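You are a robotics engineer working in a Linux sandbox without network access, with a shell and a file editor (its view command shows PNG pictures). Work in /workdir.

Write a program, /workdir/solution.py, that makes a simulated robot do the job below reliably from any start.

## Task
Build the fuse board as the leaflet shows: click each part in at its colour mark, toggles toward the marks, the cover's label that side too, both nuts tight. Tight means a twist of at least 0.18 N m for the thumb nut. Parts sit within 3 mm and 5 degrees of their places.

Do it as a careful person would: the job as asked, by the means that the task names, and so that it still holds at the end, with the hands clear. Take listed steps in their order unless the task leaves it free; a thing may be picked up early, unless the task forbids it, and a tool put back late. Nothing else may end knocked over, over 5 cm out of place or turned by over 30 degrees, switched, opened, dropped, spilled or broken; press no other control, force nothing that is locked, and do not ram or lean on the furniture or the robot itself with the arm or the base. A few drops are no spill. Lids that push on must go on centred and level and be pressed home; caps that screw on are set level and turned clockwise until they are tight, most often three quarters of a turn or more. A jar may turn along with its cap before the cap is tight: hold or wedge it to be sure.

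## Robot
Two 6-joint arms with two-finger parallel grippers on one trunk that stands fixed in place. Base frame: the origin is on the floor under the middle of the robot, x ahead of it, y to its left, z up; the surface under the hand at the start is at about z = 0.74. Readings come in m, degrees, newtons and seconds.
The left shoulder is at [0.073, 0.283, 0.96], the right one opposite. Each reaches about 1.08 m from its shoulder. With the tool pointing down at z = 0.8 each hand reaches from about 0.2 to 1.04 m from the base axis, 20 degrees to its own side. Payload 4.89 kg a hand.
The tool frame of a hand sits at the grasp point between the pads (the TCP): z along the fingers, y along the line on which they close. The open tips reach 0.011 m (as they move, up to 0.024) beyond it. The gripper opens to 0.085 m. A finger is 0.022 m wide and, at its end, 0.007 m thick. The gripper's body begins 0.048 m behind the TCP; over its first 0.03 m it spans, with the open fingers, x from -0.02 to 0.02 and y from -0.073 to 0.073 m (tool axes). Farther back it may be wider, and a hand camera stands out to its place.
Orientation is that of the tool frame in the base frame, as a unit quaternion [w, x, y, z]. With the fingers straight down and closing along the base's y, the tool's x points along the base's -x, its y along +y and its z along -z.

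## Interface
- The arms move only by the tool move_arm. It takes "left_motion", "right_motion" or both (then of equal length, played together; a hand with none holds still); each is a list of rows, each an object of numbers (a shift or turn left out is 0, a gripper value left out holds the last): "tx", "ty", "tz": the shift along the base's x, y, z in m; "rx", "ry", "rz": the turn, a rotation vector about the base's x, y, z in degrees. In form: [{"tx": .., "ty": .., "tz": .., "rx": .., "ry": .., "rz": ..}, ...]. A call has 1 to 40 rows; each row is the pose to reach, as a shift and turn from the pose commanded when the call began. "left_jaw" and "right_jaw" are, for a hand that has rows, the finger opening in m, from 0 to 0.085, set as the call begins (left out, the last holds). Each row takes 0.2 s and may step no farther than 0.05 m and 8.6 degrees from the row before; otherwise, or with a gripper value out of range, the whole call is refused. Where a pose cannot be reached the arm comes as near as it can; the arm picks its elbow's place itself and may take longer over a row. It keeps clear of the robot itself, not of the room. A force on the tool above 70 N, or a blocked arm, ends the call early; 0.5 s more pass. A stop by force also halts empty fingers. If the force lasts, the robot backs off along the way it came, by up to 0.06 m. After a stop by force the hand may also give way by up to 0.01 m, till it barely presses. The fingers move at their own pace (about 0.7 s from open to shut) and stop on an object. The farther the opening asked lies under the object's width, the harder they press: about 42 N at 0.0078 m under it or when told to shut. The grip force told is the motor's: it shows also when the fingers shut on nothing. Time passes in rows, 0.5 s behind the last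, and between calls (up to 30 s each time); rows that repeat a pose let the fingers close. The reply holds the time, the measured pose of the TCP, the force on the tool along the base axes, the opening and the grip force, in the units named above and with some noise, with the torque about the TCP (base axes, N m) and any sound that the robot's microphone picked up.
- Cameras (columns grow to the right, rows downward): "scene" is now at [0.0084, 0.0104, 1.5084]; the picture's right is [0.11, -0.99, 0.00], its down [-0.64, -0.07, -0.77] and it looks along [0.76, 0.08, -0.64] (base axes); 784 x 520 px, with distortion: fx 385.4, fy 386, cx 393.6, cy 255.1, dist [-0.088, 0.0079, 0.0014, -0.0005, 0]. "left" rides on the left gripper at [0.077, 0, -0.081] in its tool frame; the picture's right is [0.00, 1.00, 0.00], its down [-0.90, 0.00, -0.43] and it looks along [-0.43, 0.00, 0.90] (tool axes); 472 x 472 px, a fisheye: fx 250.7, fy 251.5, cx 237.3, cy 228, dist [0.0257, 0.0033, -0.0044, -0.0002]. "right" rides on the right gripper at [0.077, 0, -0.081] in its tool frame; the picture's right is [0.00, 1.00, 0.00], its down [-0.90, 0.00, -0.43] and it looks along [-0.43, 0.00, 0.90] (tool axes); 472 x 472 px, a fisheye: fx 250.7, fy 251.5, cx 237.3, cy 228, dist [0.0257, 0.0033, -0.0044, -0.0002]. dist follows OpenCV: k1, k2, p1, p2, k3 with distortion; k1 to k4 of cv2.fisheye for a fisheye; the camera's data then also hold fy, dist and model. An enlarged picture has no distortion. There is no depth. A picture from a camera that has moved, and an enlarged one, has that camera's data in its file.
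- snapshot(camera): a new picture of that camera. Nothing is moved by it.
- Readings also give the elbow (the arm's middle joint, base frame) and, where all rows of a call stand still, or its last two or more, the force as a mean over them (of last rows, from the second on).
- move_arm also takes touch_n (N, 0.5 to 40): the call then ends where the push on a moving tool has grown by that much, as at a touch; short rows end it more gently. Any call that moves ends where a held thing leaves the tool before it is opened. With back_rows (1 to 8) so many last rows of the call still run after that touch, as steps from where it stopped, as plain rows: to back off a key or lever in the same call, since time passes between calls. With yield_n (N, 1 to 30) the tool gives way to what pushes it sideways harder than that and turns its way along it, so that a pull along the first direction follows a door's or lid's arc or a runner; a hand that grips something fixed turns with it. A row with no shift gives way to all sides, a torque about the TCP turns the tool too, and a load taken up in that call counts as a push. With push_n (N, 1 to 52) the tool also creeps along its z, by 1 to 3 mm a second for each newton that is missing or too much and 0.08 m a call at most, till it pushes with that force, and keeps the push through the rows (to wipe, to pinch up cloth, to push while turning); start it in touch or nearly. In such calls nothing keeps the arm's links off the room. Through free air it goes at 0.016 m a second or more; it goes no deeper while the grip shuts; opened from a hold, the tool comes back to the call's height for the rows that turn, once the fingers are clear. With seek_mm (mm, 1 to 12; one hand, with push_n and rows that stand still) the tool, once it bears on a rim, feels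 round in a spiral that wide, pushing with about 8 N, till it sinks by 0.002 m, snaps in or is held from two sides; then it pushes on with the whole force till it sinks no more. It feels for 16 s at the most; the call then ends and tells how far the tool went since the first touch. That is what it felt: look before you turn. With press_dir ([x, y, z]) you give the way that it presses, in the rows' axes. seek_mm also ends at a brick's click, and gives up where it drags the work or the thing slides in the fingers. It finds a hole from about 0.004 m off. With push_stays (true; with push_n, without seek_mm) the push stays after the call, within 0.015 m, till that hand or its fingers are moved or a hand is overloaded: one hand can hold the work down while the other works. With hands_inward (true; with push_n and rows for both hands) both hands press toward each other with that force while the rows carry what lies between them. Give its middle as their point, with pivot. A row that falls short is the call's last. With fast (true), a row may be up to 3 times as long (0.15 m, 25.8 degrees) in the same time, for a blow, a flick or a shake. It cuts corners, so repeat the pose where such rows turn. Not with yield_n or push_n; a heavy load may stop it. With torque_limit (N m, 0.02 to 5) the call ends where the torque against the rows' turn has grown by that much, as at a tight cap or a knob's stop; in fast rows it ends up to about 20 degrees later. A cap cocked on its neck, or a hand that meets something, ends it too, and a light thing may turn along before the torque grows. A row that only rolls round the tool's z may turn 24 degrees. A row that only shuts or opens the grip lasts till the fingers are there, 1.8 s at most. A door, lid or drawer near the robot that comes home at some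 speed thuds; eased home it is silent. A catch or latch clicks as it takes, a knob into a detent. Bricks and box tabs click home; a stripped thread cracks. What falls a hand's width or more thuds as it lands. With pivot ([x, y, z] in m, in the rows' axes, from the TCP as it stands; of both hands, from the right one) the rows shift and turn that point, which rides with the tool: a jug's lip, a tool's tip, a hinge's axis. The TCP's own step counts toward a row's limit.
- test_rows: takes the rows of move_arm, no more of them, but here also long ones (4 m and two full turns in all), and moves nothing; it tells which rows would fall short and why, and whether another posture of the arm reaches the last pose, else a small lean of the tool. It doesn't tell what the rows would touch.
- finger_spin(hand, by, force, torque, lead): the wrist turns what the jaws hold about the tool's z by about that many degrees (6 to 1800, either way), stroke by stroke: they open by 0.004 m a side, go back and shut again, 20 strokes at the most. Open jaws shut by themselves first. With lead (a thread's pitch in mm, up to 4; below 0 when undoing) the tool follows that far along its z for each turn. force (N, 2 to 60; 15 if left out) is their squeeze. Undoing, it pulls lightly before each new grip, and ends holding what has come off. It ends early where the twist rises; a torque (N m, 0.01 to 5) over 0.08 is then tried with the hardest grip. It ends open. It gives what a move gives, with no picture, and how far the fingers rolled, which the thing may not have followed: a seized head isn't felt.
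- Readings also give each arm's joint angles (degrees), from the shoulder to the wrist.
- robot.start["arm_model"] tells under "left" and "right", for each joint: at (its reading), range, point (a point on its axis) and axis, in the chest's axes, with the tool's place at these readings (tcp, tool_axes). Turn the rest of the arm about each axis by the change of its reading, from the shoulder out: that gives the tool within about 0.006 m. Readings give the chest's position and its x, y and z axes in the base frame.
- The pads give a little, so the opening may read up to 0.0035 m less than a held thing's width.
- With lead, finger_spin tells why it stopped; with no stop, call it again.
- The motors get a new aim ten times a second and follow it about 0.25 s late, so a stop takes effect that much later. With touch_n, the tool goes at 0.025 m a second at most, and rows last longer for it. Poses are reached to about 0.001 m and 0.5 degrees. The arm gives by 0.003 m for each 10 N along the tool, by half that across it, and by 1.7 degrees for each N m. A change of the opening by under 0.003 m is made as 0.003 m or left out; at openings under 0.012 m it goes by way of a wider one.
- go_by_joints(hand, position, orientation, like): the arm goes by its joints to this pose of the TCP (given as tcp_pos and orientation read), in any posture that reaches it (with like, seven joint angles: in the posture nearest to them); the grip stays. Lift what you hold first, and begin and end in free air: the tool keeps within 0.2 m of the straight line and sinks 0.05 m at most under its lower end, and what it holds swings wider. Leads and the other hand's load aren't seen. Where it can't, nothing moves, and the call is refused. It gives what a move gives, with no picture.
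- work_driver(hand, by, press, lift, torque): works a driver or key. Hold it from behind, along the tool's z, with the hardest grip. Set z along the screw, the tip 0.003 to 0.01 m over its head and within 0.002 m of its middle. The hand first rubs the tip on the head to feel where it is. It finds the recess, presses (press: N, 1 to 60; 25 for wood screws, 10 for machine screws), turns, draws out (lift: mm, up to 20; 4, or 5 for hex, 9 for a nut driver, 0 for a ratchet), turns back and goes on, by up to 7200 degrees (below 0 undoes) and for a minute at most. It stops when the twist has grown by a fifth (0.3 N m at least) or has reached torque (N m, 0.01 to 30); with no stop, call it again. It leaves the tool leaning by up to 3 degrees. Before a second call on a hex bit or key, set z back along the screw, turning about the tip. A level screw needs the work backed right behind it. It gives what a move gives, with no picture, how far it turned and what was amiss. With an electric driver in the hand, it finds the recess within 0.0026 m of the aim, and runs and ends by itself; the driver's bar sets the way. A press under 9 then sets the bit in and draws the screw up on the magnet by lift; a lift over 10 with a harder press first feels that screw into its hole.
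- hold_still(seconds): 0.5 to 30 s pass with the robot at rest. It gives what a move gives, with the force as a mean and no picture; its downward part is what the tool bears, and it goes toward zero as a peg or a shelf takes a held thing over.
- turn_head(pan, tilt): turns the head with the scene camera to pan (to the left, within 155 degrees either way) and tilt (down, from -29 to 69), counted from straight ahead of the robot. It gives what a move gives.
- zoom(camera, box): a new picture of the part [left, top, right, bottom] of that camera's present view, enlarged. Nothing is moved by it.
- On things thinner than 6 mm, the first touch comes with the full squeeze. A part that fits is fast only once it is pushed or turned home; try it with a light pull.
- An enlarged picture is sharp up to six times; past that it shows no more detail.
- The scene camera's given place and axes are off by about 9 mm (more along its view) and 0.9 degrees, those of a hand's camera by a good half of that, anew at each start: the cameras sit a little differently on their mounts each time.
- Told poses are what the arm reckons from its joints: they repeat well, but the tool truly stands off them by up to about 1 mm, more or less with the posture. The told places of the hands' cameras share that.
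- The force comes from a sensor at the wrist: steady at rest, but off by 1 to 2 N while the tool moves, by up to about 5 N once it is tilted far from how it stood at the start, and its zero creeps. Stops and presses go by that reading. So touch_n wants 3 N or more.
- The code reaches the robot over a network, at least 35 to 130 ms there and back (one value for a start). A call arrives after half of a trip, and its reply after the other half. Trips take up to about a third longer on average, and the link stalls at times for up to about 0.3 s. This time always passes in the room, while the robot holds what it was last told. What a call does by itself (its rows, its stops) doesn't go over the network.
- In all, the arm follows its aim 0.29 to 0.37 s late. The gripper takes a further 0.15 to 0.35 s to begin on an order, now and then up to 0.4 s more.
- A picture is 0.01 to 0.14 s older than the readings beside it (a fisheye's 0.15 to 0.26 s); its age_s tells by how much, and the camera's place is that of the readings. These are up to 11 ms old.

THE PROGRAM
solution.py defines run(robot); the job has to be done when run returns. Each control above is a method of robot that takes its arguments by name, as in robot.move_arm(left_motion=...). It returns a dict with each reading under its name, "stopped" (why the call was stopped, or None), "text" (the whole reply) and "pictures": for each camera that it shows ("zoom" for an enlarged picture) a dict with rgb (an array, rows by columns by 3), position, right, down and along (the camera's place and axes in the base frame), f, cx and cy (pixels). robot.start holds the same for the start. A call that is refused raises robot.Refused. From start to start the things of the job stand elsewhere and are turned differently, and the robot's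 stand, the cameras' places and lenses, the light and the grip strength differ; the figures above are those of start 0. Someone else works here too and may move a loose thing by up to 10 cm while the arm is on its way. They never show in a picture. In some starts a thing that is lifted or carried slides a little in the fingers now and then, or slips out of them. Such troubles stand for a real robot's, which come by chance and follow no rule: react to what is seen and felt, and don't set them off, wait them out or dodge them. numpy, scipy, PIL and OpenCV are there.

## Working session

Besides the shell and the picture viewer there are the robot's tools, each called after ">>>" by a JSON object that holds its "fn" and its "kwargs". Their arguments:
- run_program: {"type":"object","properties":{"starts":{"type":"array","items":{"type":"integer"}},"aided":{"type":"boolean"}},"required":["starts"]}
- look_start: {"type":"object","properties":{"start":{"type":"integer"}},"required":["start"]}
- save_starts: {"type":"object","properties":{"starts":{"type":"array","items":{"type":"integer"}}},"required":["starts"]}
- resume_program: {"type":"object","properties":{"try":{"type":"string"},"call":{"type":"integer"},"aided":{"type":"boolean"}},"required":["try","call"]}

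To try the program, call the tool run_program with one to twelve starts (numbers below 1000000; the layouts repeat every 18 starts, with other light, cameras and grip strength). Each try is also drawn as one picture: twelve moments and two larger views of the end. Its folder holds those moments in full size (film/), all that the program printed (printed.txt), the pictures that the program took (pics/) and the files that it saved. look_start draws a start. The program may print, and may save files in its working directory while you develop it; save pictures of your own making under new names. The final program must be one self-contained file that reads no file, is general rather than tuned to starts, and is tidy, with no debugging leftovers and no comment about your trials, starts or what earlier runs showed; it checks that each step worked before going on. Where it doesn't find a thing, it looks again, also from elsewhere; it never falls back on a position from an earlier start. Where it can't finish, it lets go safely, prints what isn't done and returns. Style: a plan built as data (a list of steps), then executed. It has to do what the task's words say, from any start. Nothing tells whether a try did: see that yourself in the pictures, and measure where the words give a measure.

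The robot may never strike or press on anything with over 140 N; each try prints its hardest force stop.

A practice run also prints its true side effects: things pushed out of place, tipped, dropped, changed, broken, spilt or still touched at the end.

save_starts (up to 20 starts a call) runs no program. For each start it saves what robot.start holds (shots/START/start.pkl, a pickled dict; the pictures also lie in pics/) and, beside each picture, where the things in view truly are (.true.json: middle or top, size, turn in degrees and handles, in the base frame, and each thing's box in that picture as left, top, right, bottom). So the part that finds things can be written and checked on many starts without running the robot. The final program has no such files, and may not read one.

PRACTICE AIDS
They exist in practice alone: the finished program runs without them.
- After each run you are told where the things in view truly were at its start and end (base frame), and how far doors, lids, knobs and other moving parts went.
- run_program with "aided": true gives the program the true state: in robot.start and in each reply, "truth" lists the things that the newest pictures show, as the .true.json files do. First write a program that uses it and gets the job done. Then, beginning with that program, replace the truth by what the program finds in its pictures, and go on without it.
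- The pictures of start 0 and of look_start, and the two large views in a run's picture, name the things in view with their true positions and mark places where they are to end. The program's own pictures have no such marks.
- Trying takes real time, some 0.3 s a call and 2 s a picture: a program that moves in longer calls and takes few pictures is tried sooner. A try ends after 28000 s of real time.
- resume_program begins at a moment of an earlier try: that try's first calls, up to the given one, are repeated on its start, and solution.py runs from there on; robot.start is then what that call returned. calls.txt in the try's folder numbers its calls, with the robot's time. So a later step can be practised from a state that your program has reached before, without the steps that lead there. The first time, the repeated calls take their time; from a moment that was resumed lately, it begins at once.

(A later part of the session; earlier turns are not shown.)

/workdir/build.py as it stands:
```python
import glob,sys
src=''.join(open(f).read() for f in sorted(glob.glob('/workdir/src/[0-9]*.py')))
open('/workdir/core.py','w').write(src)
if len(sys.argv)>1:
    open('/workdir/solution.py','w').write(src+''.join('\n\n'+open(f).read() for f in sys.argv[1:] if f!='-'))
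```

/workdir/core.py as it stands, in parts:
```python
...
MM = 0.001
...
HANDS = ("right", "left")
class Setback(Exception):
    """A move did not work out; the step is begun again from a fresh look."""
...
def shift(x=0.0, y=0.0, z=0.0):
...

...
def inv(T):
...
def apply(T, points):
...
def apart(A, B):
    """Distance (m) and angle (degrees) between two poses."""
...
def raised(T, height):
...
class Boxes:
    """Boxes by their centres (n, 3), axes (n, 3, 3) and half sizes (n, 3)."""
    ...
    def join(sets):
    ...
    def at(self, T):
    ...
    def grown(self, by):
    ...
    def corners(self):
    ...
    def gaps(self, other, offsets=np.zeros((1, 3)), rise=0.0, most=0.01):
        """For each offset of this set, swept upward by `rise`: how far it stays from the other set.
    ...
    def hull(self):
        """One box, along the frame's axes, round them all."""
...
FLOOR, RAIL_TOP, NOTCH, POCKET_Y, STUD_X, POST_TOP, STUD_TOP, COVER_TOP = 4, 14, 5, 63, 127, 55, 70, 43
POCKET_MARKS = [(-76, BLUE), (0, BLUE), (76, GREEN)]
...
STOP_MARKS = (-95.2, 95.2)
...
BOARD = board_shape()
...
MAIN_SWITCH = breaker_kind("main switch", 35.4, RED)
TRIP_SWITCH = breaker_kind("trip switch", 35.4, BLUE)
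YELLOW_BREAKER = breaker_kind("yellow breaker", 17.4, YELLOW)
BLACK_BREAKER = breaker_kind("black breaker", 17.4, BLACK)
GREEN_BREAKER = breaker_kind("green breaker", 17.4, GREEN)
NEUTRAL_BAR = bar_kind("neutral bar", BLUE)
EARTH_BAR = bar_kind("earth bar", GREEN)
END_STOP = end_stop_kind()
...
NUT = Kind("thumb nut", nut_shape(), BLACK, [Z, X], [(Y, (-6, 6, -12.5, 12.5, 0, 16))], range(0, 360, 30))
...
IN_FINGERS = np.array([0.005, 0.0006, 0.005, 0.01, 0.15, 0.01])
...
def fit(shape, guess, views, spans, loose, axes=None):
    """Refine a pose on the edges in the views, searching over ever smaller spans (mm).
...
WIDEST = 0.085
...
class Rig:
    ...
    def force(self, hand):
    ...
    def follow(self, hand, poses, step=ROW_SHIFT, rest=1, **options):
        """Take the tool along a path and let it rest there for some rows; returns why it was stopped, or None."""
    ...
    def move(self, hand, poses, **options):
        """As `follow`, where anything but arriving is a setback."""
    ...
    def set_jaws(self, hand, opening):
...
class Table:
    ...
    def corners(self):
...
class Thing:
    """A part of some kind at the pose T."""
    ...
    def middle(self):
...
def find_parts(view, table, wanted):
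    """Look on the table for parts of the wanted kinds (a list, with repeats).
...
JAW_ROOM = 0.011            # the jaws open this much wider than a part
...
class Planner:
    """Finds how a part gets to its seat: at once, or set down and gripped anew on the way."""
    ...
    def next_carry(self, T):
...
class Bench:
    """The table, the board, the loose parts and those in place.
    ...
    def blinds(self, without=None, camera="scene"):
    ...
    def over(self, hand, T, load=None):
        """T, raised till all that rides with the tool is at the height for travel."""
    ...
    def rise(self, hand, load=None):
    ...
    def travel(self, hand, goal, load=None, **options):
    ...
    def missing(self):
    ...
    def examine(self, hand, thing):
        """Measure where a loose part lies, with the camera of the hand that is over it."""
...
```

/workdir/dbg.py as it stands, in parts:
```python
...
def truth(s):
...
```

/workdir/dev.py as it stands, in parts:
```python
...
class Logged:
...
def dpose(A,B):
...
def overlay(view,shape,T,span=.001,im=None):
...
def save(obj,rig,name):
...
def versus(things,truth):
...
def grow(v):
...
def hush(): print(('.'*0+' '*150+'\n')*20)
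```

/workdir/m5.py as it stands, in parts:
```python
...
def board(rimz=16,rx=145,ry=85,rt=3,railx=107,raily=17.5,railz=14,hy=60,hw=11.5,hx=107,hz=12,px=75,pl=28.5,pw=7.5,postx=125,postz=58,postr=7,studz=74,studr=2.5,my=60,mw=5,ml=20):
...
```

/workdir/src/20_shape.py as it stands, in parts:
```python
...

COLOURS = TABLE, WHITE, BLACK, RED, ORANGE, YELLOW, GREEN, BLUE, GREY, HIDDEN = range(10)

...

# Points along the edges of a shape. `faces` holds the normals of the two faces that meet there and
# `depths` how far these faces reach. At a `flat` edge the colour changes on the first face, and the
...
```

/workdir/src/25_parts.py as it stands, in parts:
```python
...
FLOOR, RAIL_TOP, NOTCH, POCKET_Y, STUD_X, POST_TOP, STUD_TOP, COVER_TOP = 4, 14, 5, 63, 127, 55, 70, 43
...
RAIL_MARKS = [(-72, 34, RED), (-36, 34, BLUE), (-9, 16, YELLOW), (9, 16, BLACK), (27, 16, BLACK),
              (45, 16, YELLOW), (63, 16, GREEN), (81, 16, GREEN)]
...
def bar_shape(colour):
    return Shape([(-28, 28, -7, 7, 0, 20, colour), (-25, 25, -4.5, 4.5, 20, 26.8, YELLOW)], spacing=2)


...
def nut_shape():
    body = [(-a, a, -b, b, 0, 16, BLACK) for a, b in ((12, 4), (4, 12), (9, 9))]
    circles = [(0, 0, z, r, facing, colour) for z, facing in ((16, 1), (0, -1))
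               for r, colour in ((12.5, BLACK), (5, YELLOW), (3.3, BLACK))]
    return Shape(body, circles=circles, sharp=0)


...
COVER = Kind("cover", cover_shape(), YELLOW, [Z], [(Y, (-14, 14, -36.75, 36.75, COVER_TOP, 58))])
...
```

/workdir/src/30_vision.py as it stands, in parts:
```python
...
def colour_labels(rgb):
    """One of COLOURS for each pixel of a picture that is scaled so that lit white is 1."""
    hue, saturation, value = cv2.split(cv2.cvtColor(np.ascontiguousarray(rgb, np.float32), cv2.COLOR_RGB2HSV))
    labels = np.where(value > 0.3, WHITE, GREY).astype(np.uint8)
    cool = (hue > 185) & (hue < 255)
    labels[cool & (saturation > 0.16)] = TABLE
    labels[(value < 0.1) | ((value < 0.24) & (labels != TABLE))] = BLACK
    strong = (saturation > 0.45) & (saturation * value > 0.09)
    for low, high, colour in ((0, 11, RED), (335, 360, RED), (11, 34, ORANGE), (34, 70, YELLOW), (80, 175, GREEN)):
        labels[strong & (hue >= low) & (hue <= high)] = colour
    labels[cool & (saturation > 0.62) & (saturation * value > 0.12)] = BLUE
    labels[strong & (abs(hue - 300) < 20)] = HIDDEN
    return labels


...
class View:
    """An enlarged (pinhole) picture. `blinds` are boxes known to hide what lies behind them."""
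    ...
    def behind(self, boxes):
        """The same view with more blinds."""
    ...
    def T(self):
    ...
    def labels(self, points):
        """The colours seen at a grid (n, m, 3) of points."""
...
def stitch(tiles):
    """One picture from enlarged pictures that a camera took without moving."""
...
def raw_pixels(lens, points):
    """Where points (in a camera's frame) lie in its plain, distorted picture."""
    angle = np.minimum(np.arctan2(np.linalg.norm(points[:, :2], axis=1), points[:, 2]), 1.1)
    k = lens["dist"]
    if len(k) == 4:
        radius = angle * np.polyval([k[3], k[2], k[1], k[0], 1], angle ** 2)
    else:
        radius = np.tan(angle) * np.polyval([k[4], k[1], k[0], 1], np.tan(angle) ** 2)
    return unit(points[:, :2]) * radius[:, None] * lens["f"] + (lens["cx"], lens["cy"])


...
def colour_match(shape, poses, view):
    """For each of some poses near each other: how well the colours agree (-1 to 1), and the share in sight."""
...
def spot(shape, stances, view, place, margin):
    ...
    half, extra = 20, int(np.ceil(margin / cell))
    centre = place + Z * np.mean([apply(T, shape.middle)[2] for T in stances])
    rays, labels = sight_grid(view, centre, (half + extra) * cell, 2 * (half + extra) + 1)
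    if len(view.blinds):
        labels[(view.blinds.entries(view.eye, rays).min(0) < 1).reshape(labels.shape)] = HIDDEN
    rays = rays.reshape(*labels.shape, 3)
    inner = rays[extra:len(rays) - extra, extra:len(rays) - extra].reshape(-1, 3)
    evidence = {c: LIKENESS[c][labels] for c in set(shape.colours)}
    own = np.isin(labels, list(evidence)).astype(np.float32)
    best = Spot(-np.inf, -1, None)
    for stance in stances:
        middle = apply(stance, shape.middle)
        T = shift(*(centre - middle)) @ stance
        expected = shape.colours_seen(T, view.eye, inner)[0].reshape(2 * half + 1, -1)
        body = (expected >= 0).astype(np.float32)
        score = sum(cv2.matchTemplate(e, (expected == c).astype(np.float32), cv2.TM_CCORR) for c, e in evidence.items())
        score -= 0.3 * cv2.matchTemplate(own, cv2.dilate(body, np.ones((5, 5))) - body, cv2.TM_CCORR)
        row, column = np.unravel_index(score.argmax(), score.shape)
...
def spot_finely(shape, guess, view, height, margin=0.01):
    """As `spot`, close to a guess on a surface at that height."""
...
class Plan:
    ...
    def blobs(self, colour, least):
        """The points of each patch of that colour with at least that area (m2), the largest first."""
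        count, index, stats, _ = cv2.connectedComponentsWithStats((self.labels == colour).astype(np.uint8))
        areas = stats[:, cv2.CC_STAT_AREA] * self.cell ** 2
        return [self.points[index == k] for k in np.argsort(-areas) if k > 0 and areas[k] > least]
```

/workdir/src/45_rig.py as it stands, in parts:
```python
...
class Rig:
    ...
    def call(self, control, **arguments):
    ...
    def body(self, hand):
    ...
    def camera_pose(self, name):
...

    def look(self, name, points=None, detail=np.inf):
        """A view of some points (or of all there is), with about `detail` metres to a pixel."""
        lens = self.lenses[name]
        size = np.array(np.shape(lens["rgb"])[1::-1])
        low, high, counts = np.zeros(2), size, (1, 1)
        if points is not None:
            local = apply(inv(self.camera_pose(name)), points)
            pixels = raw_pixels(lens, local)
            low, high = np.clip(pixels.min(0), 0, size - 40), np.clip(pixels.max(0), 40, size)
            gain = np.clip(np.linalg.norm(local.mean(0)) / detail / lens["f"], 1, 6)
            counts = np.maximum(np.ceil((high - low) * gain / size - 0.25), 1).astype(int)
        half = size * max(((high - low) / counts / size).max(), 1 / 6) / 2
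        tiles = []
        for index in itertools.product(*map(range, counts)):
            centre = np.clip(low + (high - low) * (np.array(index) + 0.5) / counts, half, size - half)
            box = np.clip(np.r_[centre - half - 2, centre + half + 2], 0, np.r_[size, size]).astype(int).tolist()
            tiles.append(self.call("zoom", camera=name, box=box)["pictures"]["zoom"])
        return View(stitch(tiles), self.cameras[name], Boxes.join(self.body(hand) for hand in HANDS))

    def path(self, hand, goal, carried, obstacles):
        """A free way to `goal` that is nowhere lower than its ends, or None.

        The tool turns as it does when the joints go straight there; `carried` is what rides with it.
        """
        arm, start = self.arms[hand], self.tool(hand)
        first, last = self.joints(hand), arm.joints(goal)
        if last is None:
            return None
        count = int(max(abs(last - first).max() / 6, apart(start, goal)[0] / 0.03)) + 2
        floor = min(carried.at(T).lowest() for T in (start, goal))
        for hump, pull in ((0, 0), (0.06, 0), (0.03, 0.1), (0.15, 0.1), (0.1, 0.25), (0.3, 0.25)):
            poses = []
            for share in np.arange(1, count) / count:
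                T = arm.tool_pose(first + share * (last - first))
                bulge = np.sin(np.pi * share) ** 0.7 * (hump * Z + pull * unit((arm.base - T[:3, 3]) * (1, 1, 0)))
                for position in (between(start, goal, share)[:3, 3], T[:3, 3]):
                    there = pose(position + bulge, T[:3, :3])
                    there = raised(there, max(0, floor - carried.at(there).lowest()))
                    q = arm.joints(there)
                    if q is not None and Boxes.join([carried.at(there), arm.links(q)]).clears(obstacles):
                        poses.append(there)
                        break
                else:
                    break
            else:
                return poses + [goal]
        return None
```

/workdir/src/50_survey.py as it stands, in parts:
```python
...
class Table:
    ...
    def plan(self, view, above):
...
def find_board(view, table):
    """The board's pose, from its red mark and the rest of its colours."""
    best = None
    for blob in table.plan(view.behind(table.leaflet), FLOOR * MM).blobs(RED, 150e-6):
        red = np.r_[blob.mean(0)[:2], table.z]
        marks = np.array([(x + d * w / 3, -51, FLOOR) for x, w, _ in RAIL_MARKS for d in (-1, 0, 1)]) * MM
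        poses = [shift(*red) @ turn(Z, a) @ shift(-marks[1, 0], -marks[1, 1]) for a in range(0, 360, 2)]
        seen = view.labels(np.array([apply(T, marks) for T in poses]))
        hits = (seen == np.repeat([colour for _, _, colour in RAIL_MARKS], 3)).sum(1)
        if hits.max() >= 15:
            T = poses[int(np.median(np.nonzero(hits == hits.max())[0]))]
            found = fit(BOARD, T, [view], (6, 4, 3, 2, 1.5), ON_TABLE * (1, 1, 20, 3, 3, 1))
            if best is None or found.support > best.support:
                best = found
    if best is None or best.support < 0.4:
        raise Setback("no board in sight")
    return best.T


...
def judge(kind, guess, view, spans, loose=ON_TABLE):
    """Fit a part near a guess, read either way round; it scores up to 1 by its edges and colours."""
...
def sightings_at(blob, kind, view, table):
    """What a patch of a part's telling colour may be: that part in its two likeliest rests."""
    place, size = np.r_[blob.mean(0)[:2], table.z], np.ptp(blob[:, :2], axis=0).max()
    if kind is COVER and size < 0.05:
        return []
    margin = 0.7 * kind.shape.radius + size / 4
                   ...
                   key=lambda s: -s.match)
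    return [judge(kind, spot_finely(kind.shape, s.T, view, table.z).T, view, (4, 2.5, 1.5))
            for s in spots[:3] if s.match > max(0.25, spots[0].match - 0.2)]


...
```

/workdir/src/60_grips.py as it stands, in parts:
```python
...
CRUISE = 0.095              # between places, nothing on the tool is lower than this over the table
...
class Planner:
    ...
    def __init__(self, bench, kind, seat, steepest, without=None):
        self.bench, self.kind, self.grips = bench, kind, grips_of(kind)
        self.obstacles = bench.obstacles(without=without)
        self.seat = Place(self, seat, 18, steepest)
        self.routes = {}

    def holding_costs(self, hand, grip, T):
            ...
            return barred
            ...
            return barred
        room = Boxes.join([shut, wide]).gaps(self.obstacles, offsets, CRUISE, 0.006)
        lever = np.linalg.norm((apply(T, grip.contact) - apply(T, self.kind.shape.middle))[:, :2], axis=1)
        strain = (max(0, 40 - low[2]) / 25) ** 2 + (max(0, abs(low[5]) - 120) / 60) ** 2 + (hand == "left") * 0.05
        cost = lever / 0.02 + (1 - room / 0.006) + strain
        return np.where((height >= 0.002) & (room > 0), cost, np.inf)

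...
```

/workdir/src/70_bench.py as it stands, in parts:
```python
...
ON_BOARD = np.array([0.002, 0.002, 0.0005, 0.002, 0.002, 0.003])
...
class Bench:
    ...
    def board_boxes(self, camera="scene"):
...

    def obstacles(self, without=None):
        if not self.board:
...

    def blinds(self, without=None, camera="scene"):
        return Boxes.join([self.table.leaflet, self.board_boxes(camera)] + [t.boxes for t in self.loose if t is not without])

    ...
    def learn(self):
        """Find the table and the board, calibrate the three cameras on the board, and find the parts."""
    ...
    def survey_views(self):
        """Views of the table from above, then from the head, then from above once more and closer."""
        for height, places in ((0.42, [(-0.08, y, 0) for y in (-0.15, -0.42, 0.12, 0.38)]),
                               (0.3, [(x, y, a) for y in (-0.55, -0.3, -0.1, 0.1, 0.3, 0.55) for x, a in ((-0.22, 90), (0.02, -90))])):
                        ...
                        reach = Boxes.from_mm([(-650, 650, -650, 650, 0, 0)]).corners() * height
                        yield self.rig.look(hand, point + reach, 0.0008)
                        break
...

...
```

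View /workdir/v/a.png

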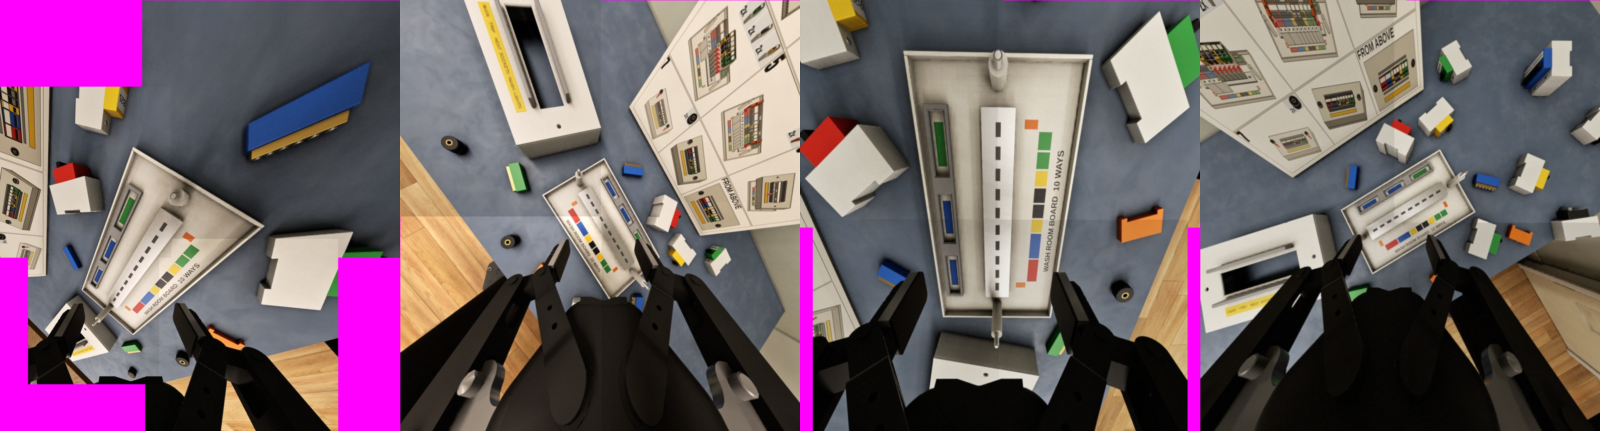

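```bash
cd /workdir && python3 - <<'EOF'
s=open('src/45_rig.py').read()
i=s.index('    def look('); j=s.index('    def path(')
s=s[:i]+'''    def look(self, name, points=None, detail=np.inf):
        """A view of some points (or of all there is), with about `detail` metres to a pixel."""
        lens = self.lenses[name]
        size = np.array(np.shape(lens["rgb"])[1::-1])
        low, high, f = -0.55 * size / lens["f"], 0.55 * size / lens["f"], 0
        if points is not None:
            local = apply(inv(self.camera_pose(name)), points)
            flat = np.clip(local[:, :2] / np.maximum(local[:, 2:], 0.01), low, high)
            low, high = flat.min(0) - 0.02, flat.max(0) + 0.02
            f = min(np.linalg.norm(local.mean(0)) / detail, 5 * lens["f"])
        counts = np.maximum(np.ceil((high - low) * f / size - 0.25), 1).astype(int)
        half = 0.52 * size * ((high - low) / counts / size).max()
        tiles = []
        for index in itertools.product(*map(range, counts)):
            centre = low + (high - low) * (np.array(index) + 0.5) / counts
            grid = np.stack(np.meshgrid(*np.linspace(centre - half, centre + half, 5).T, [1], indexing="ij"), 3)
            u, v = raw_pixels(lens, grid.reshape(-1, 3)).T.reshape(2, 5, 5)
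            first = np.clip((u[0].max(), v[:, 0].max()), 0, size - 12)
            last = np.clip((u[-1].min() + 1, v[:, -1].min() + 1), first + 12, size)
            tiles.append(self.call("zoom", camera=name, box=np.r_[first, last].astype(int).tolist())["pictures"]["zoom"])
        return View(stitch(tiles), self.cameras[name], Boxes.join(self.body(hand) for hand in HANDS))

'''+s[j:]
open('src/45_rig.py','w').write(s)

s=open('src/20_shape.py').read()
i=s.index('COLOURS = TABLE'); j=s.index('# Points along the edges')
s=s[:i]+'''COLOURS = TABLE, WHITE, BLACK, RED, ORANGE, YELLOW, GREEN, BLUE, GREY, HIDDEN, BRASS = range(11)

# How well a colour that is seen (column) bears out the colour that is expected (row).
LIKENESS = np.full((len(COLOURS), len(COLOURS)), -0.6, np.float32)
LIKENESS[:, TABLE] = -1
LIKENESS[:, BLACK] = -0.2
LIKENESS[np.diag_indices(len(COLOURS))] = 1
LIKENESS[GREY, [WHITE, BLACK]] = 0.7
LIKENESS[[WHITE, BLACK], GREY] = 0.7
LIKENESS[[RED, ORANGE, ORANGE, YELLOW], [ORANGE, RED, YELLOW, ORANGE]] = 0.1
LIKENESS[BRASS, [YELLOW, ORANGE, WHITE, GREY, BLACK]] = 1, 1, 0.5, 0.4, 0.3
LIKENESS[:, HIDDEN] = 0

'''+s[j:]
open('src/20_shape.py','w').write(s)

s=open('src/25_parts.py').read()
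s=s.replace("20, 26.8, YELLOW)","20, 26.8, BRASS)").replace("(5, YELLOW)","(5, BRASS)")
open('src/25_parts.py','w').write(s)

s=open('src/30_vision.py').read()
i=s.index('    labels = np.where(value > 0.3'); j=s.index('    labels[strong & (abs(hue - 300)')
s=s[:i]+'''    labels = np.where(value > 0.58, WHITE, GREY).astype(np.uint8)
    cool = (hue > 190) & (hue < 250)
    labels[cool & (saturation > 0.13)] = TABLE
    labels[(value < 0.1) | ((value < 0.24) & (labels != TABLE))] = BLACK
    strong = (saturation > 0.36) & (saturation * value > 0.1)
    for low, high, colour in ((0, 11, RED), (335, 360, RED), (11, 34, ORANGE), (34, 70, YELLOW), (80, 175, GREEN)):
        labels[strong & (hue >= low) & (hue <= high)] = colour
    labels[cool & (saturation > 0.44) & (saturation * value > 0.25 - 0.2 * saturation)] = BLUE
'''+s[j:]
s=s.replace('''        count, index, stats, _ = cv2.connectedComponentsWithStats((self.labels == colour).astype(np.uint8))
''','''        mask = (LIKENESS[colour] > 0.5)[self.labels].astype(np.uint8)
        mask = cv2.morphologyEx(mask, cv2.MORPH_OPEN, np.ones((3, 3)))
        count, index, stats, _ = cv2.connectedComponentsWithStats(mask)
''')
s=s.replace("angle = np.minimum(np.arctan2(np.linalg.norm(points[:, :2], axis=1), points[:, 2]), 1.1)","angle = np.arctan2(np.linalg.norm(points[:, :2], axis=1), points[:, 2])")
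s=s.replace("    own = np.isin(labels, list(evidence)).astype(np.float32)\n","    own = (np.max(list(evidence.values()), 0) > 0.5).astype(np.float32)\n")
open('src/30_vision.py','w').write(s)

s=open('src/50_survey.py').read()
s=s.replace('''    for blob in table.plan(view.behind(table.leaflet), FLOOR * MM).blobs(RED, 150e-6):''','''    bare = copy.copy(view)
    bare.blinds = table.leaflet
    for blob in table.plan(bare, FLOOR * MM).blobs(RED, 150e-6):''')
s=s.replace("hits = (seen == np.repeat([colour for _, _, colour in RAIL_MARKS], 3)).sum(1)","hits = (LIKENESS[np.repeat([colour for _, _, colour in RAIL_MARKS], 3), seen] > 0.5).sum(1)")
s=s.replace('''    return [judge(kind, spot_finely(kind.shape, s.T, view, table.z).T, view, (4, 2.5, 1.5))
            for s in spots[:3] if s.match > max(0.25, spots[0].match - 0.2)]''','''    spans = (12, 7, 4, 2.5, 1.5) if kind is COVER else (4, 2.5, 1.5)
    return [judge(kind, spot_finely(kind.shape, s.T, view, table.z).T, view, spans)
            for s in spots[:3] if s.match > max(0.3, spots[0].match - 0.2)]''')
open('src/50_survey.py','w').write(s)
s=open('src/70_bench.py').read()
s=s.replace("yield self.rig.look(hand, point + reach, 0.0008)","yield self.rig.look(hand, point + reach, 0.0007)")
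s=s.replace("[(-0.08, y, 0) for y in (-0.15, -0.42, 0.12, 0.38)]","[(-0.08, y, 0) for y in (-0.42, -0.15, 0.12, 0.38)]")
open('src/70_bench.py','w').write(s)
EOF
python3 build.py; python3 t3.py 0 10 5 17 8 13 | cut -c1-560
```

```text
0 [15, 0, 1] 15s [] cover [2 0 1][0 0 1]; main sw [2 0 0][1 0 0]; trip sw [ 0 -1  0][1 0 0]; yellow  [1 1 1][1 0 0]; yellow  [0 1 1][-1  0  0]; green b [1 1 0][1 0 0]; green b [0 0 0][1 0 0]; black b [0 1 0][1 0 0]; black b [0 1 0][1 0 0]; neutral [1 1 0][0 1 0]; neutral [2 0 0][0 1 0]; end sto [0 1 0][1 0 0]; end sto [ 1  1 -1][1 0 0]; thumb n [2 1 0][0 0 1]; thumb n [2 1 0][0 0 1]; earth b [-1  0  0][0 1 0]
10 [13, 2, 1] 21s [] cover [0 2 2][0 0 1]; main sw [1 1 0][1 0 0]; trip sw [ 2  2 -1][1 0 0]; yellow  [ 2  2 -1][-1  0  0]; yellow  [2 1 0][0 0 1]; green b [ 3  2 -1][1 0 0]; green b [ 2  1 -1][1 0 0]; black b [ 3  1 -1][1 0 0]; black b [1 2 0][1 0 0]; neutral [ 2  1 -1][0 1 0]; earth b [3 1 0][0 1 0]; end sto [ 1  1 -1][1 0 0]; neutral [ 1  1 -1][0 1 0]; thumb n [ 531 -383    3][1 0 0]; thumb n [ 504 -381    3][1 0 0]; end sto [-5  5 -1][1 0 0]
5 [16] 16s [] cover [1 3 2][0 0 1]; main sw [2 2 0][1 0 0]; trip sw [ 2  0 -1][-1  0  0]; yellow  [ 0  1 -1][1 0 0]; yellow  [1 1 0][1 0 0]; green b [ 0  1 -1][1 0 0]; green b [1 1 0][1 0 0]; black b [1 2 0][1 0 0]; black b [1 1 0][1 0 0]; neutral [ 0  2 -1][0 1 0]; neutral [0 3 0][0 1 0]; earth b [ 0  2 -1][0 1 0]; end sto [1 1 0][1 0 0]; end sto [ 2  1 -1][1 0 0]; thumb n [0 3 0][0 0 1]; thumb n [1 3 0][0 0 1]
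17 [15, 1] 19s [] cover [1 1 0][0 0 1]; main sw [ 0  1 -1][1 0 0]; trip sw [ 0  0 -1][1 0 0]; yellow  [0 0 0][1 0 0]; yellow  [ 1  0 -1][1 0 0]; green b [0 2 0][1 0 0]; green b [ 0  0 -1][1 0 0]; black b [ 0  2 -1][1 0 0]; black b [ 0  1 -1][-1  0  0]; neutral [ 0  1 -1][0 1 0]; earth b [ 0  2 -1][0 1 0]; end sto [ 0  1 -1][1 0 0]; end sto [-1  1 -1][1 0 0]; neutral [ 1  0 -1][0 1 0]; thumb n [ 1  1 -1][0 0 1]; thumb n [ 2  1 -1][0 0 1]
8 [15, 1] 13s [] cover [ 0  8 -1][0 0 1]; main sw [ 2  1 -1][-1  0  0]; trip sw [ 2 -1 -1][1 0 0]; yellow  [ 2  0 -1][1 0 0]; yellow  [ 2  0 -1][-1  0  0]; green b [1 0 0][-1  0  0]; green b [ 2  0 -1][1 0 0]; black b [1 0 0][1 0 0]; black b [ 2  0 -1][1 0 0]; neutral [ 0  0 -1][0 1 0]; end sto [ 1  0 -1][1 0 0]; end sto [ 2  0 -1][1 0 0]; neutral [ 1 -1 -1][0 1 0]; thumb n [ 0  0 -1][0 0 1]; thumb n [ 0 -1 -1][0 0 1]; earth b [ 0  0 -1][0 1 0]
13 [14, 0, 0, 0, 2] 29s [] main sw [2 0 0][-1  0  0]; trip sw [ 0  0 -1][1 0 0]; yellow  [ 1  1 -1][1 0 0]; yellow  [ 2 -2 -1][1 0 0]; green b [0 0 0][1 0 0]; green b [0 1 0][1 0 0]; black b [ 1  1 -1][1 0 0]; black b [ 1 -1 -1][1 0 0]; neutral [ 1  1 -1][0 1 0]; neutral [ 1  1 -1][0 1 0]; earth b [ 2  2 -1][0 1 0]; end sto [ 1  1 -1][1 0 0]; end sto [ 0  1 -1][1 0 0]; cover [ 7  9 -2][0 0 1]; thumb n [-5 -1 -1][0 0 1]; thumb n [-6 -1 -1][0 0 1]
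```

```bash
cd /workdir && cat > src/80_job.py <<'EOF'


# ---------------------------------------------------------------- the job

TOUCH = 5           # N: a hand that feels this much on its way down has met something

# A part in the hand: its pose in the tool's frame, and the opening on it.
Load = namedtuple("Load", "hand kind T opening")


class Job:
    def __init__(self, robot, plan):
        self.rig = Rig(robot)
        self.bench = Bench(self.rig, [step.kind for step in plan])
        self.load = None

    def load_boxes(self):
        return self.load.kind.shape.solid.at(self.load.T) if self.load else None

    def choose(self, step):
        """A loose part for the step, and the next carry for it."""
        bench = self.bench
        for thing in sorted((t for t in bench.loose if t.kind is step.kind), key=lambda t: -round(t.T[2, 2])):
            carry = Planner(bench, step.kind, bench.board["scene"] @ step.seat, step.steepest, thing).next_carry(thing.T)
            if carry:
                return thing, carry
        raise Setback(f"no {step.kind.name} that can be gripped")

    def take(self, step):
        """Pick up a part for the step; returns where it is to go."""
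        rig, bench = self.rig, self.bench
        for _ in range(4):
            thing, carry = self.choose(step)
            hand, expected = carry.hand, thing.T
            bench.travel(hand, bench.over(hand, carry.source @ carry.grip),
                         **{hand + "_jaw": min(carry.width + JAW_ROOM, WIDEST)})
            bench.examine(hand, thing)
            distance, angle = min(apart(expected, thing.T @ alike) for alike in step.kind.alike)
            if distance < 0.004 and angle < 4:
                break
        else:
            raise Setback(f"the {step.kind.name} looks different each time")
        source = min((thing.T @ alike for alike in step.kind.alike), key=lambda T: apart(T, carry.source)[1])
        tool = source @ carry.grip
        rig.move(hand, [bench.over(hand, tool), raised(tool, 0.02)], touch_n=TOUCH)
        rig.move(hand, [tool], touch_n=TOUCH)
        rig.set_jaws(hand, carry.width - 0.012)
        if not -0.0045 < rig.opening(hand) - carry.width < 0.002:
            raise Setback(f"the fingers did not close on the {step.kind.name}")
        bench.loose.remove(thing)
        self.load = Load(hand, step.kind, inv(rig.tool(hand)) @ source, rig.opening(hand))
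        self.look_at_load()
        bench.rise(hand, self.load_boxes())
        return carry

    def look_at_load(self):
        """Measure how the part lies in the fingers."""
        hand, kind, held, opening = self.load
        tool = self.rig.tool(hand)
        view = self.rig.look(hand, kind.shape.hull.grown(0.008).at(tool @ held).corners(), 0.0004)
        found = fit(kind.shape, tool @ held, [view], (3, 1.8, 1.2, 0.8), IN_FINGERS, tool[:3, :3])
        self.load = self.load._replace(T=inv(tool) @ found.T)
        return view, found

    def set_down(self, target):
        rig, bench, hand = self.rig, self.bench, self.load.hand
        target = raised(target, bench.board[hand][2, 3] - bench.table.z)
        bench.travel(hand, bench.over(hand, target @ inv(self.load.T), self.load_boxes()), self.load_boxes())
        self.look_at_load()
        tool = target @ inv(self.load.T)
        rig.move(hand, [bench.over(hand, tool, self.load_boxes()), raised(tool, 0.004)], touch_n=TOUCH)
        rig.follow(hand, [raised(tool, -0.0005)], step=0.001, touch_n=3)
        thing = Thing(self.load.kind, rig.tool(hand) @ self.load.T)
        rig.set_jaws(hand, self.load.opening + JAW_ROOM)
        self.load = None
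        bench.loose.append(Thing(thing.kind, target))
        bench.rise(hand)


Step = namedtuple("Step", "kind seat steepest")


def seat(x, y, z):
    return shift(x * MM, y * MM, z * MM)


BY_COLOUR = {RED: MAIN_SWITCH, BLUE: TRIP_SWITCH, YELLOW: YELLOW_BREAKER, BLACK: BLACK_BREAKER, GREEN: GREEN_BREAKER}
PLAN = ([Step(NEUTRAL_BAR if colour == BLUE else EARTH_BAR, seat(x, POCKET_Y, FLOOR), 25) for x, colour in POCKET_MARKS]
        + [Step(BY_COLOUR[colour], seat(x, 0, RAIL_TOP - NOTCH), 25) for x, _, colour in RAIL_MARKS]
        + [Step(END_STOP, seat(x, 0, RAIL_TOP - NOTCH), 25) for x in STOP_MARKS]
        + [Step(COVER, seat(0, 0, 13.7), 20)]
        + [Step(NUT, seat(x, 0, 13.7 + COVER_TOP), 0) for x in (-STUD_X, STUD_X)])
EOF
python3 build.py; cat > t5.py <<'EOF'
from dev import *
import sys
def describe(c):
    t0,t1=c.source@c.grip,c.target@c.grip
    return f"{c.hand} cost{c.cost:.1f} w{c.width*1e3:.0f} lean {np.degrees(np.arccos(-t0[2,2])):.0f}->{np.degrees(np.arccos(-min(1,max(-1,t1[2,2])))):.0f} tcp{np.round(c.grip[:3,3]*1e3,1)} to {c.target[:2,3].round(2)} up{c.target[2,:3].round().astype(int)}{' F' if c.final else ''}"
for s in map(int,sys.argv[1:]):
    b,views=pickle.load(open(f'runs/008_start{s}/bench.pkl','rb')); views=[grow(v) for v in views]
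    b.loose=[]
    for v in views:
        if b.missing(): b.loose+=find_parts(v.behind(b.blinds()),b.table,b.missing())
    job=Job.__new__(Job); job.rig=b.rig; job.bench=b
    for step in PLAN:
        for n in range(5):
            t0=time.time()
            try: thing,c=job.choose(step)
            except Setback as e: print(e); break
            print(f"{step.kind.name[:9]:9} {time.time()-t0:.1f}s from{thing.middle[:2].round(2)}",describe(c))
            thing.T=c.target
            if c.final: b.loose.remove(thing); b.fitted.append(Thing(step.kind,step.seat)); break
EOF
python3 t5.py 0
```

```text
neutral b 2.0s from[ 0.73 -0.16] right cost4.6 w56 lean 50->40 tcp[ 0.  16.3 24.8] to [0.57 0.27] up[0 0 1]
neutral b 0.1s from[0.57 0.27] left cost1.3 w56 lean 0->0 tcp[ 0.   0.  32.8] to [0.83 0.13] up[0 0 1] F
neutral b 7.0s from[0.91 0.13] left cost7.3 w56 lean 5->5 tcp[  0.  -15.7   8.6] to [0.62 0.12] up[ 0 -1  0]
neutral b 1.9s from[0.63 0.12] left cost5.5 w56 lean 55->35 tcp[ 0.  15.6 24.5] to [0.57 0.27] up[0 0 1]
neutral b 0.2s from[0.57 0.27] left cost2.1 w56 lean 0->0 tcp[ 0.   0.  32.8] to [0.83 0.05] up[0 0 1] F
earth bar 2.6s from[0.66 0.25] right cost5.5 w56 lean 40->50 tcp[ 0.  18.2 23.3] to [0.62 0.25] up[0 0 1]
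earth bar 0.2s from[0.62 0.25] right cost2.0 w56 lean 0->0 tcp[ 0.   0.  32.8] to [ 0.83 -0.03] up[0 0 1] F
main swit 1.1s from[ 0.93 -0.01] right cost7.7 w57 lean 20->20 tcp[30.3  9.  33.5] to [0.61 0.28] up[1 0 0]
main swit 0.3s from[0.61 0.25] right cost3.8 w45 lean 50->40 tcp[ 7.3  0.  68.5] to [0.61 0.25] up[0 0 1]
main swit 0.0s from[0.61 0.25] left cost0.4 w45 lean 0->0 tcp[ 0.  0. 67.] to [0.77 0.12] up[0 0 1] F
trip swit 1.5s from[ 0.89 -0.41] right cost6.0 w45 lean 1->0 tcp[ 7.1  0.  57.3] to [ 0.8  -0.15] up[1 0 0]
trip swit 0.2s from[ 0.8  -0.18] right cost3.6 w45 lean 50->40 tcp[ 7.3  0.  68.5] to [ 0.8  -0.18] up[0 0 1]
trip swit 0.0s from[ 0.8  -0.18] right cost0.3 w45 lean 0->0 tcp[ 0.  0. 67.] to [0.77 0.09] up[0 0 1] F
yellow br 0.6s from[ 0.69 -0.26] right cost5.1 w45 lean 35->55 tcp[17.3  0.  66.7] to [ 0.72 -0.22] up[0 0 1]
yellow br 0.0s from[ 0.72 -0.22] right cost1.2 w45 lean 0->0 tcp[ 9.  0. 67.] to [0.77 0.06] up[0 0 1] F
black bre 0.6s from[ 0.7  -0.46] right cost5.0 w45 lean 40->50 tcp[17.1  0.  67.1] to [ 0.72 -0.22] up[0 0 1]
black bre 0.0s from[ 0.72 -0.22] right cost1.2 w45 lean 0->0 tcp[ 9.  0. 67.] to [0.77 0.04] up[0 0 1] F
black bre 0.2s from[ 0.55 -0.29] right cost5.0 w45 lean 40->50 tcp[17.1  0.  67.1] to [ 0.72 -0.22] up[0 0 1]
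black bre 0.0s from[ 0.72 -0.22] right cost1.2 w45 lean 0->0 tcp[ 9.  0. 67.] to [0.77 0.02] up[0 0 1] F
yellow br 0.2s from[ 0.92 -0.13] right cost4.9 w45 lean 45->45 tcp[-15.8   0.   68.6] to [ 0.72 -0.22] up[0 0 1]
yellow br 0.0s from[ 0.72 -0.22] right cost1.2 w45 lean 0->0 tcp[ 9.  0. 67.] to [0.77 0.01] up[0 0 1] F
green bre 0.7s from[ 0.62 -0.08] right cost5.0 w45 lean 40->50 tcp[17.1  0.  67.1] to [ 0.6  -0.04] up[0 0 1]
green bre 0.0s from[ 0.6  -0.04] right cost1.2 w45 lean 0->0 tcp[ 9.  0. 67.] to [ 0.77 -0.01] up[0 0 1] F
green bre 1.1s from[ 1.03 -0.23] right cost8.8 w57 lean 25->25 tcp[22.4 -1.2 33.5] to [ 0.63 -0.04] up[1 0 0]
green bre 0.4s from[ 0.6  -0.04] right cost5.0 w45 lean 40->50 tcp[17.1  0.  67.1] to [ 0.6  -0.04] up[0 0 1]
green bre 0.0s from[ 0.6  -0.04] right cost1.2 w45 lean 0->0 tcp[ 9.  0. 67.] to [ 0.77 -0.03] up[0 0 1] F
end stop  2.7s from[ 0.59 -0.16] right cost6.7 w50 lean 30->60 tcp[-21.3   0.   26. ] to [ 0.59 -0.14] up[0 0 1]
end stop  0.7s from[ 0.59 -0.14] left cost2.3 w50 lean 5->5 tcp[10.2  0.  29. ] to [0.77 0.15] up[0 0 1] F
end stop  2.6s from[0.59 0.06] right cost6.8 w50 lean 30->60 tcp[-21.4   0.   27.8] to [0.59 0.04] up[0 0 1]
end stop  0.9s from[0.59 0.04] right cost2.2 w50 lean 5->5 tcp[10.2  0.  29. ] to [ 0.77 -0.05] up[0 0 1] F
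cover     0.1s from[0.82 0.4 ] left cost0.7 w74 lean 0->0 tcp[ 0.   0.  61.2] to [0.77 0.05] up[0 0 1] F
thumb nut 0.2s from[0.58 0.15] left cost1.3 w25 lean 0->0 tcp[ 0.   0.  30.3] to [0.77 0.18] up[0 0 1] F
thumb nut 0.1s from[0.6  0.35] left cost1.3 w25 lean 0->0 tcp[ 0.   0.  30.3] to [ 0.77 -0.08] up[0 0 1] F
```

```bash
cd /workdir && python3 - <<'EOF'
s=open('src/60_grips.py').read()
s=s.replace('''        self.obstacles = bench.obstacles(without=without)
''','''        self.obstacles, self.board = bench.obstacles(without), bench.board_boxes().grown(1.5 * MM)
        self.clutter = bench.clutter(without)
''')
s=s.replace('''        room = Boxes.join([shut, wide]).gaps(self.obstacles, offsets, CRUISE, 0.006)
''','''        room, free = (Boxes.join([shut, wide]).gaps(boxes, offsets, CRUISE, most)
                      for boxes, most in ((self.clutter, 0.006), (self.board, MM)))
''')
s=s.replace("(height >= 0.002) & (room > 0)","(height >= 0.002) & (room > 0) & (free > 0)")
open('src/60_grips.py','w').write(s)
s=open('src/70_bench.py').read()
i=s.index('    def obstacles('); j=s.index('    def blinds(')
s=s[:i]+'''    def clutter(self, without=None):
        return Boxes.join([self.table.room.grown(0.012)] + [t.boxes.grown(0.004) for t in self.loose if t is not without])

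    def obstacles(self, without=None):
        return Boxes.join([self.clutter(without), self.board_boxes().grown(MM)] if self.board else [])

'''+s[j:]
open('src/70_bench.py','w').write(s)
s=open('dev.py').read()
s+='''
def describe(c):
    t0,t1=c.source@c.grip,c.target@c.grip
    L=lambda t:np.degrees(np.arccos(np.clip(-t[2,2],-1,1)))
    return f"{c.hand} cost{c.cost:.1f} w{c.width*1e3:.0f} lean {L(t0):.0f}->{L(t1):.0f} tcp{np.round(c.grip[:3,3]*1e3,1)} from {c.source[:2,3].round(3)} to {c.target[:2,3].round(3)} up{c.target[2,:3].round().astype(int)}{' F' if c.final else ''}"
LOG=dict(robot=None,pics=True)
def spy():
    """log every fit with overlay"""
    of=core.fit
    def f(shape,guess,views,spans,loose,axes=None):
        r=of(shape,guess,views,spans,loose,axes)
        who=sys._getframe(1).f_code.co_name
        if who=='judge': who=sys._getframe(2).f_code.co_name
        if who not in('<listcomp>','sightings_at','find_board','calibrate','calibrate_hand','<genexpr>','<module>'):
            n=LOG['robot'].n
            print(f"   fit {who} #{n} d{dpose(guess,r.T)} sup{r.support:.2f} n{r.count} col{colour_match(shape,[r.T],views[0])[0].round(2)} f{views[0].f:.0f}")
            name=f'f{n:04}_{who}'
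            while os.path.exists(name+'.jpg'): name+='_'
            cv2.imwrite(name+'.jpg',overlay(views[0],shape,r.T))
        return r
    core.fit=f
    oc=Job.choose
    def ch(s,step):
        t=time.process_time(); th,c=oc(s,step); print(f'PLAN {step.kind.name} {time.process_time()-t:.1f}s',describe(c)); return th,c
    Job.choose=ch
def begin(robot,ckpt=None):
    robot=Logged(robot); LOG['robot']=robot; spy()
    if ckpt:
        job,extra=pickle.load(open(ckpt,'rb')); job.rig.robot=robot; job.rig.state.update(robot.start); robot.n=extra['n']; robot.start=robot.start
        return robot,job,extra
    return robot,Job(robot,PLAN),{}
def ckpt(job,name=None,**extra):
    n=job.rig.robot.n; job.rig.state.pop('pictures',None); save((job,dict(extra,n=n)),job.rig,f'ck{n:04}.pkl'); print('CKPT',n,name or '')
'''
open('dev.py','w').write(s)
EOF
cat > solution.py <<'EOF'
import sys; sys.path.insert(0,'/workdir')
from dev import *
def probe(job,step,gap):
    rig,b,hand=job.rig,job.bench,job.load.hand
    tool=lambda: b.board[hand]@step.seat@job.alike@inv(job.load.T)
    b.travel(hand,b.over(hand,tool(),job.load_boxes()),job.load_boxes())
    job.look_at_load()
    rig.move(hand,[b.over(hand,tool(),job.load_boxes()),raised(tool(),gap)],touch_n=5)
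    job.look_at_load()
    v=rig.look(hand,BOARD.hull.at(b.board[hand]).corners(),0.0004).behind(Boxes.join([job.load_boxes().at(rig.tool(hand)).grown(MM)]+[t.kind.shape.solid.at(b.board[hand]@t.T) for t in b.fitted]))
    f=core.fit(BOARD,b.board[hand],[v],(2,1.2,.8),ON_BOARD); b.board[hand]=f.T
    rig.move(hand,[raised(tool(),gap)])
    ckpt(job,'above '+step.kind.name)
    goal=tool()
    for h in np.arange(gap-0.002,-0.012,-0.0015):
        st=rig.follow(hand,[raised(rig.tool(hand),-0.0015)],rest=2)
        txt=rig.state['text']; k=txt.lower().find('sound')
        print('     h %.1f'%(h*1e3),'part',dpose(b.board[hand]@step.seat@job.alike,rig.tool(hand)@job.load.T),txt[k:k+100] if k>=0 else '')
        if st or abs(rig.force(hand)[2])>45: break
    print(rig.state['text'])
    job.look_at_load()
    rig.set_jaws(hand,job.load.opening+JAW_ROOM); job.load=None; b.rise(hand)
    b.fitted.append(Thing(step.kind,step.seat))
    rig.look(hand); print([t for t in rig.robot.last_truth if step.kind.name in t['name']])
def run(robot):
    robot,job,_=begin(robot)
    robot.verbose=False; job.bench.learn(); robot.verbose=True
    print(versus(job.bench.loose,list(robot.truth.values()))); ckpt(job,'learnt')
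    for step,gap in ((PLAN[0],0.009),(PLAN[3],0.008)):
        while True:
            c=job.take(step)
            if c.final: break
            job.set_down(c.target)
        job.alike=inv(job.bench.board['scene']@step.seat)@c.target
        probe(job,step,gap)
    ckpt(job); hush()
EOF
python3 build.py
```

```text
(no output)
```

>>> {"fn": "run_program", "kwargs": {"starts": [0], "aided": true}}

```text
start 0: the program crashed; ended at 237 s after 207 calls; force stops 0; side effects: none; picture: runs/009_start0/film.png
truly, at the start (base frame, m): fuse board cover middle [0.817, 0.399, 0.769], turned -103.0 degrees; main switch middle [0.925, -0.013, 0.758], turned -56.0 degrees; trip switch middle [0.885, -0.409, 0.758], turned 57.0 degrees; yellow breaker middle [0.919, -0.131, 0.749], turned -169.0 degrees; black breaker middle [0.703, -0.459, 0.749], turned -164.0 degrees; black breaker middle [0.55, -0.288, 0.749], turned -144.0 degrees; yellow breaker middle [0.687, -0.257, 0.749], turned -144.0 degrees; green breaker middle [1.028, -0.231, 0.749], turned 89.0 degrees; green breaker middle [0.618, -0.084, 0.749], turned -138.0 degrees; end stop middle [0.586, -0.165, 0.745], turned 130.0 degrees; thumb nut middle [0.599, 0.352, 0.748], turned -37.0 degrees; end stop middle [0.586, 0.055, 0.745], turned 107.0 degrees; thumb nut middle [0.582, 0.151, 0.748], turned 35.0 degrees; neutral bar middle [0.912, 0.134, 0.747], turned 145.0 degrees; neutral bar middle [0.73, -0.157, 0.747], turned -134.0 degrees; earth bar middle [0.661, 0.25, 0.747], turned -107.0 degrees
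truly, at the end (base frame, m): fuse board cover middle [0.817, 0.399, 0.769], turned -103.0 degrees; main switch middle [0.925, -0.013, 0.758], turned -56.0 degrees; trip switch middle [0.885, -0.409, 0.758], turned 57.0 degrees; yellow breaker middle [0.919, -0.131, 0.749], turned -169.0 degrees; black breaker middle [0.703, -0.459, 0.749], turned -164.0 degrees; black breaker middle [0.55, -0.288, 0.749], turned -144.0 degrees; yellow breaker middle [0.687, -0.257, 0.749], turned -144.0 degrees; green breaker middle [1.028, -0.231, 0.749], turned 89.0 degrees; green breaker middle [0.618, -0.084, 0.749], turned -138.0 degrees; end stop middle [0.586, -0.165, 0.745], turned 130.0 degrees; thumb nut middle [0.599, 0.352, 0.748], turned -37.0 degrees; end stop middle [0.586, 0.055, 0.745], turned 107.0 degrees; thumb nut middle [0.582, 0.151, 0.748], turned 35.0 degrees; neutral bar middle [0.912, 0.134, 0.747], turned 145.0 degrees; neutral bar middle [0.833, 0.126, 0.758], turned 90.0 degrees; earth bar middle [0.661, 0.25, 0.747], turned -107.0 degrees
 t231.6 r224 move_arm left n3 {} p[0.8313 0.1261 0.7716] F[ 0.7  1.  15.4] M[-0.09  0.25  0.03] o0.0561  
     h -9.5 part [ 0.36 -0.54 -0.69 -0.06 -0.28 -0.1 ] 
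  #204 t232.9 r226 move_arm left n3 {} p[0.8312 0.1261 0.7716] F[-0.6  1.5 17.6] M[-0.1   0.21 -0.01] o0.0561  
     h -11.0 part [ 0.3  -0.49 -0.69 -0.17 -0.17 -0.1 ] 
t: 232.9
left_tcp_pos: [0.8312, 0.1261, 0.7716]
left_orientation: [0.015, 0.001, 1.0, -0.002]
left_ft_force: [-0.6, 1.5, 17.6]
left_mean force: [-0.8, 1.72, 17.91]
left_moment: [-0.1, 0.21, -0.01]
left_opening: 0.0561
left_grip_force: 41.9
left_joint angles: [11.6, 57.5, 0.0, 59.5, 118.7, 90.2, 11.4]
left_elbow: [0.4103, 0.3409, 1.188]
right_tcp_pos: [0.4496, -0.36, 1.2703]
right_orientation: [-0.002, 0.002, 1.0, 0.0]
right_ft_force: [-0.5, -0.1, -0.5]
right_mean force: [-0.33, -0.08, -0.46]
right_moment: [0.01, -0.06, -0.02]
right_opening: 0.0675
right_grip_force: 0.0
right_joint angles: [-11.1, -12.8, 0.0, 82.2, 69.1, 90.0, -10.8]
right_elbow: [-0.0312, -0.3953, 1.3741]
left joints allow a turn about the tool's z of: [180.0, -160.0]
chest position: [-0.0003, 0.0002, 0.96]
chest axes: [[1.0, 0.0, 0.0005], [0.0, 1.0, 0.0001], [-0.0005, -0.0001, 1.0]]
head pan, tilt: [0.1, 45.0]
   fit look_at_load #205 d[ 0.    0.69  0.01  2.36 -0.19 -0.04] sup0.86 n153 col[0.64 0.99] f596
  #206 t235.1 r228 move_arm left n1 {'left_jaw': 0.0671} p[0.8313 0.1261 0.7716] F[0.2 0.9 0.7] M[-0.16  0.04  0.  ] o0.0675  
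  #207 t236.5 r229 move_arm left n4 {} p[0.8303 0.1261 0.8425] F[ 0.3  0.8 -0.1] M[-0.14  0.05 -0.01] o0.0675  
Traceback (most recent call last):
  File "solution.py", line 35, in run
    probe(job,step,gap)
    ~~~~~^^^^^^^^^^^^^^
  File "solution.py", line 22, in probe
    rig.set_jaws(hand,job.load.opening+JAW_ROOM); job.load=None; b.rise(hand)
                                                                 ~~~~~~^^^^^^
  File "/workdir/core.py", line 1276, in rise
    self.rig.move(hand, [raised(self.rig.tool(hand), 0.004), goal], step=0.025, rest=0)
    ~~~~~~~~~~~~~^^^^^^^^^^^^^^^^^^^^^^^^^^^^^^^^^^^^^^^^^^^^^^^^^^^^^^^^^^^^^^^^^^^^^^
  File "/workdir/core.py", line 838, in move
    raise Setback(f"the {hand} hand did not arrive ({stopped or 'out of reach'})")
core.Setback: the left hand did not arrive (out of reach)
```

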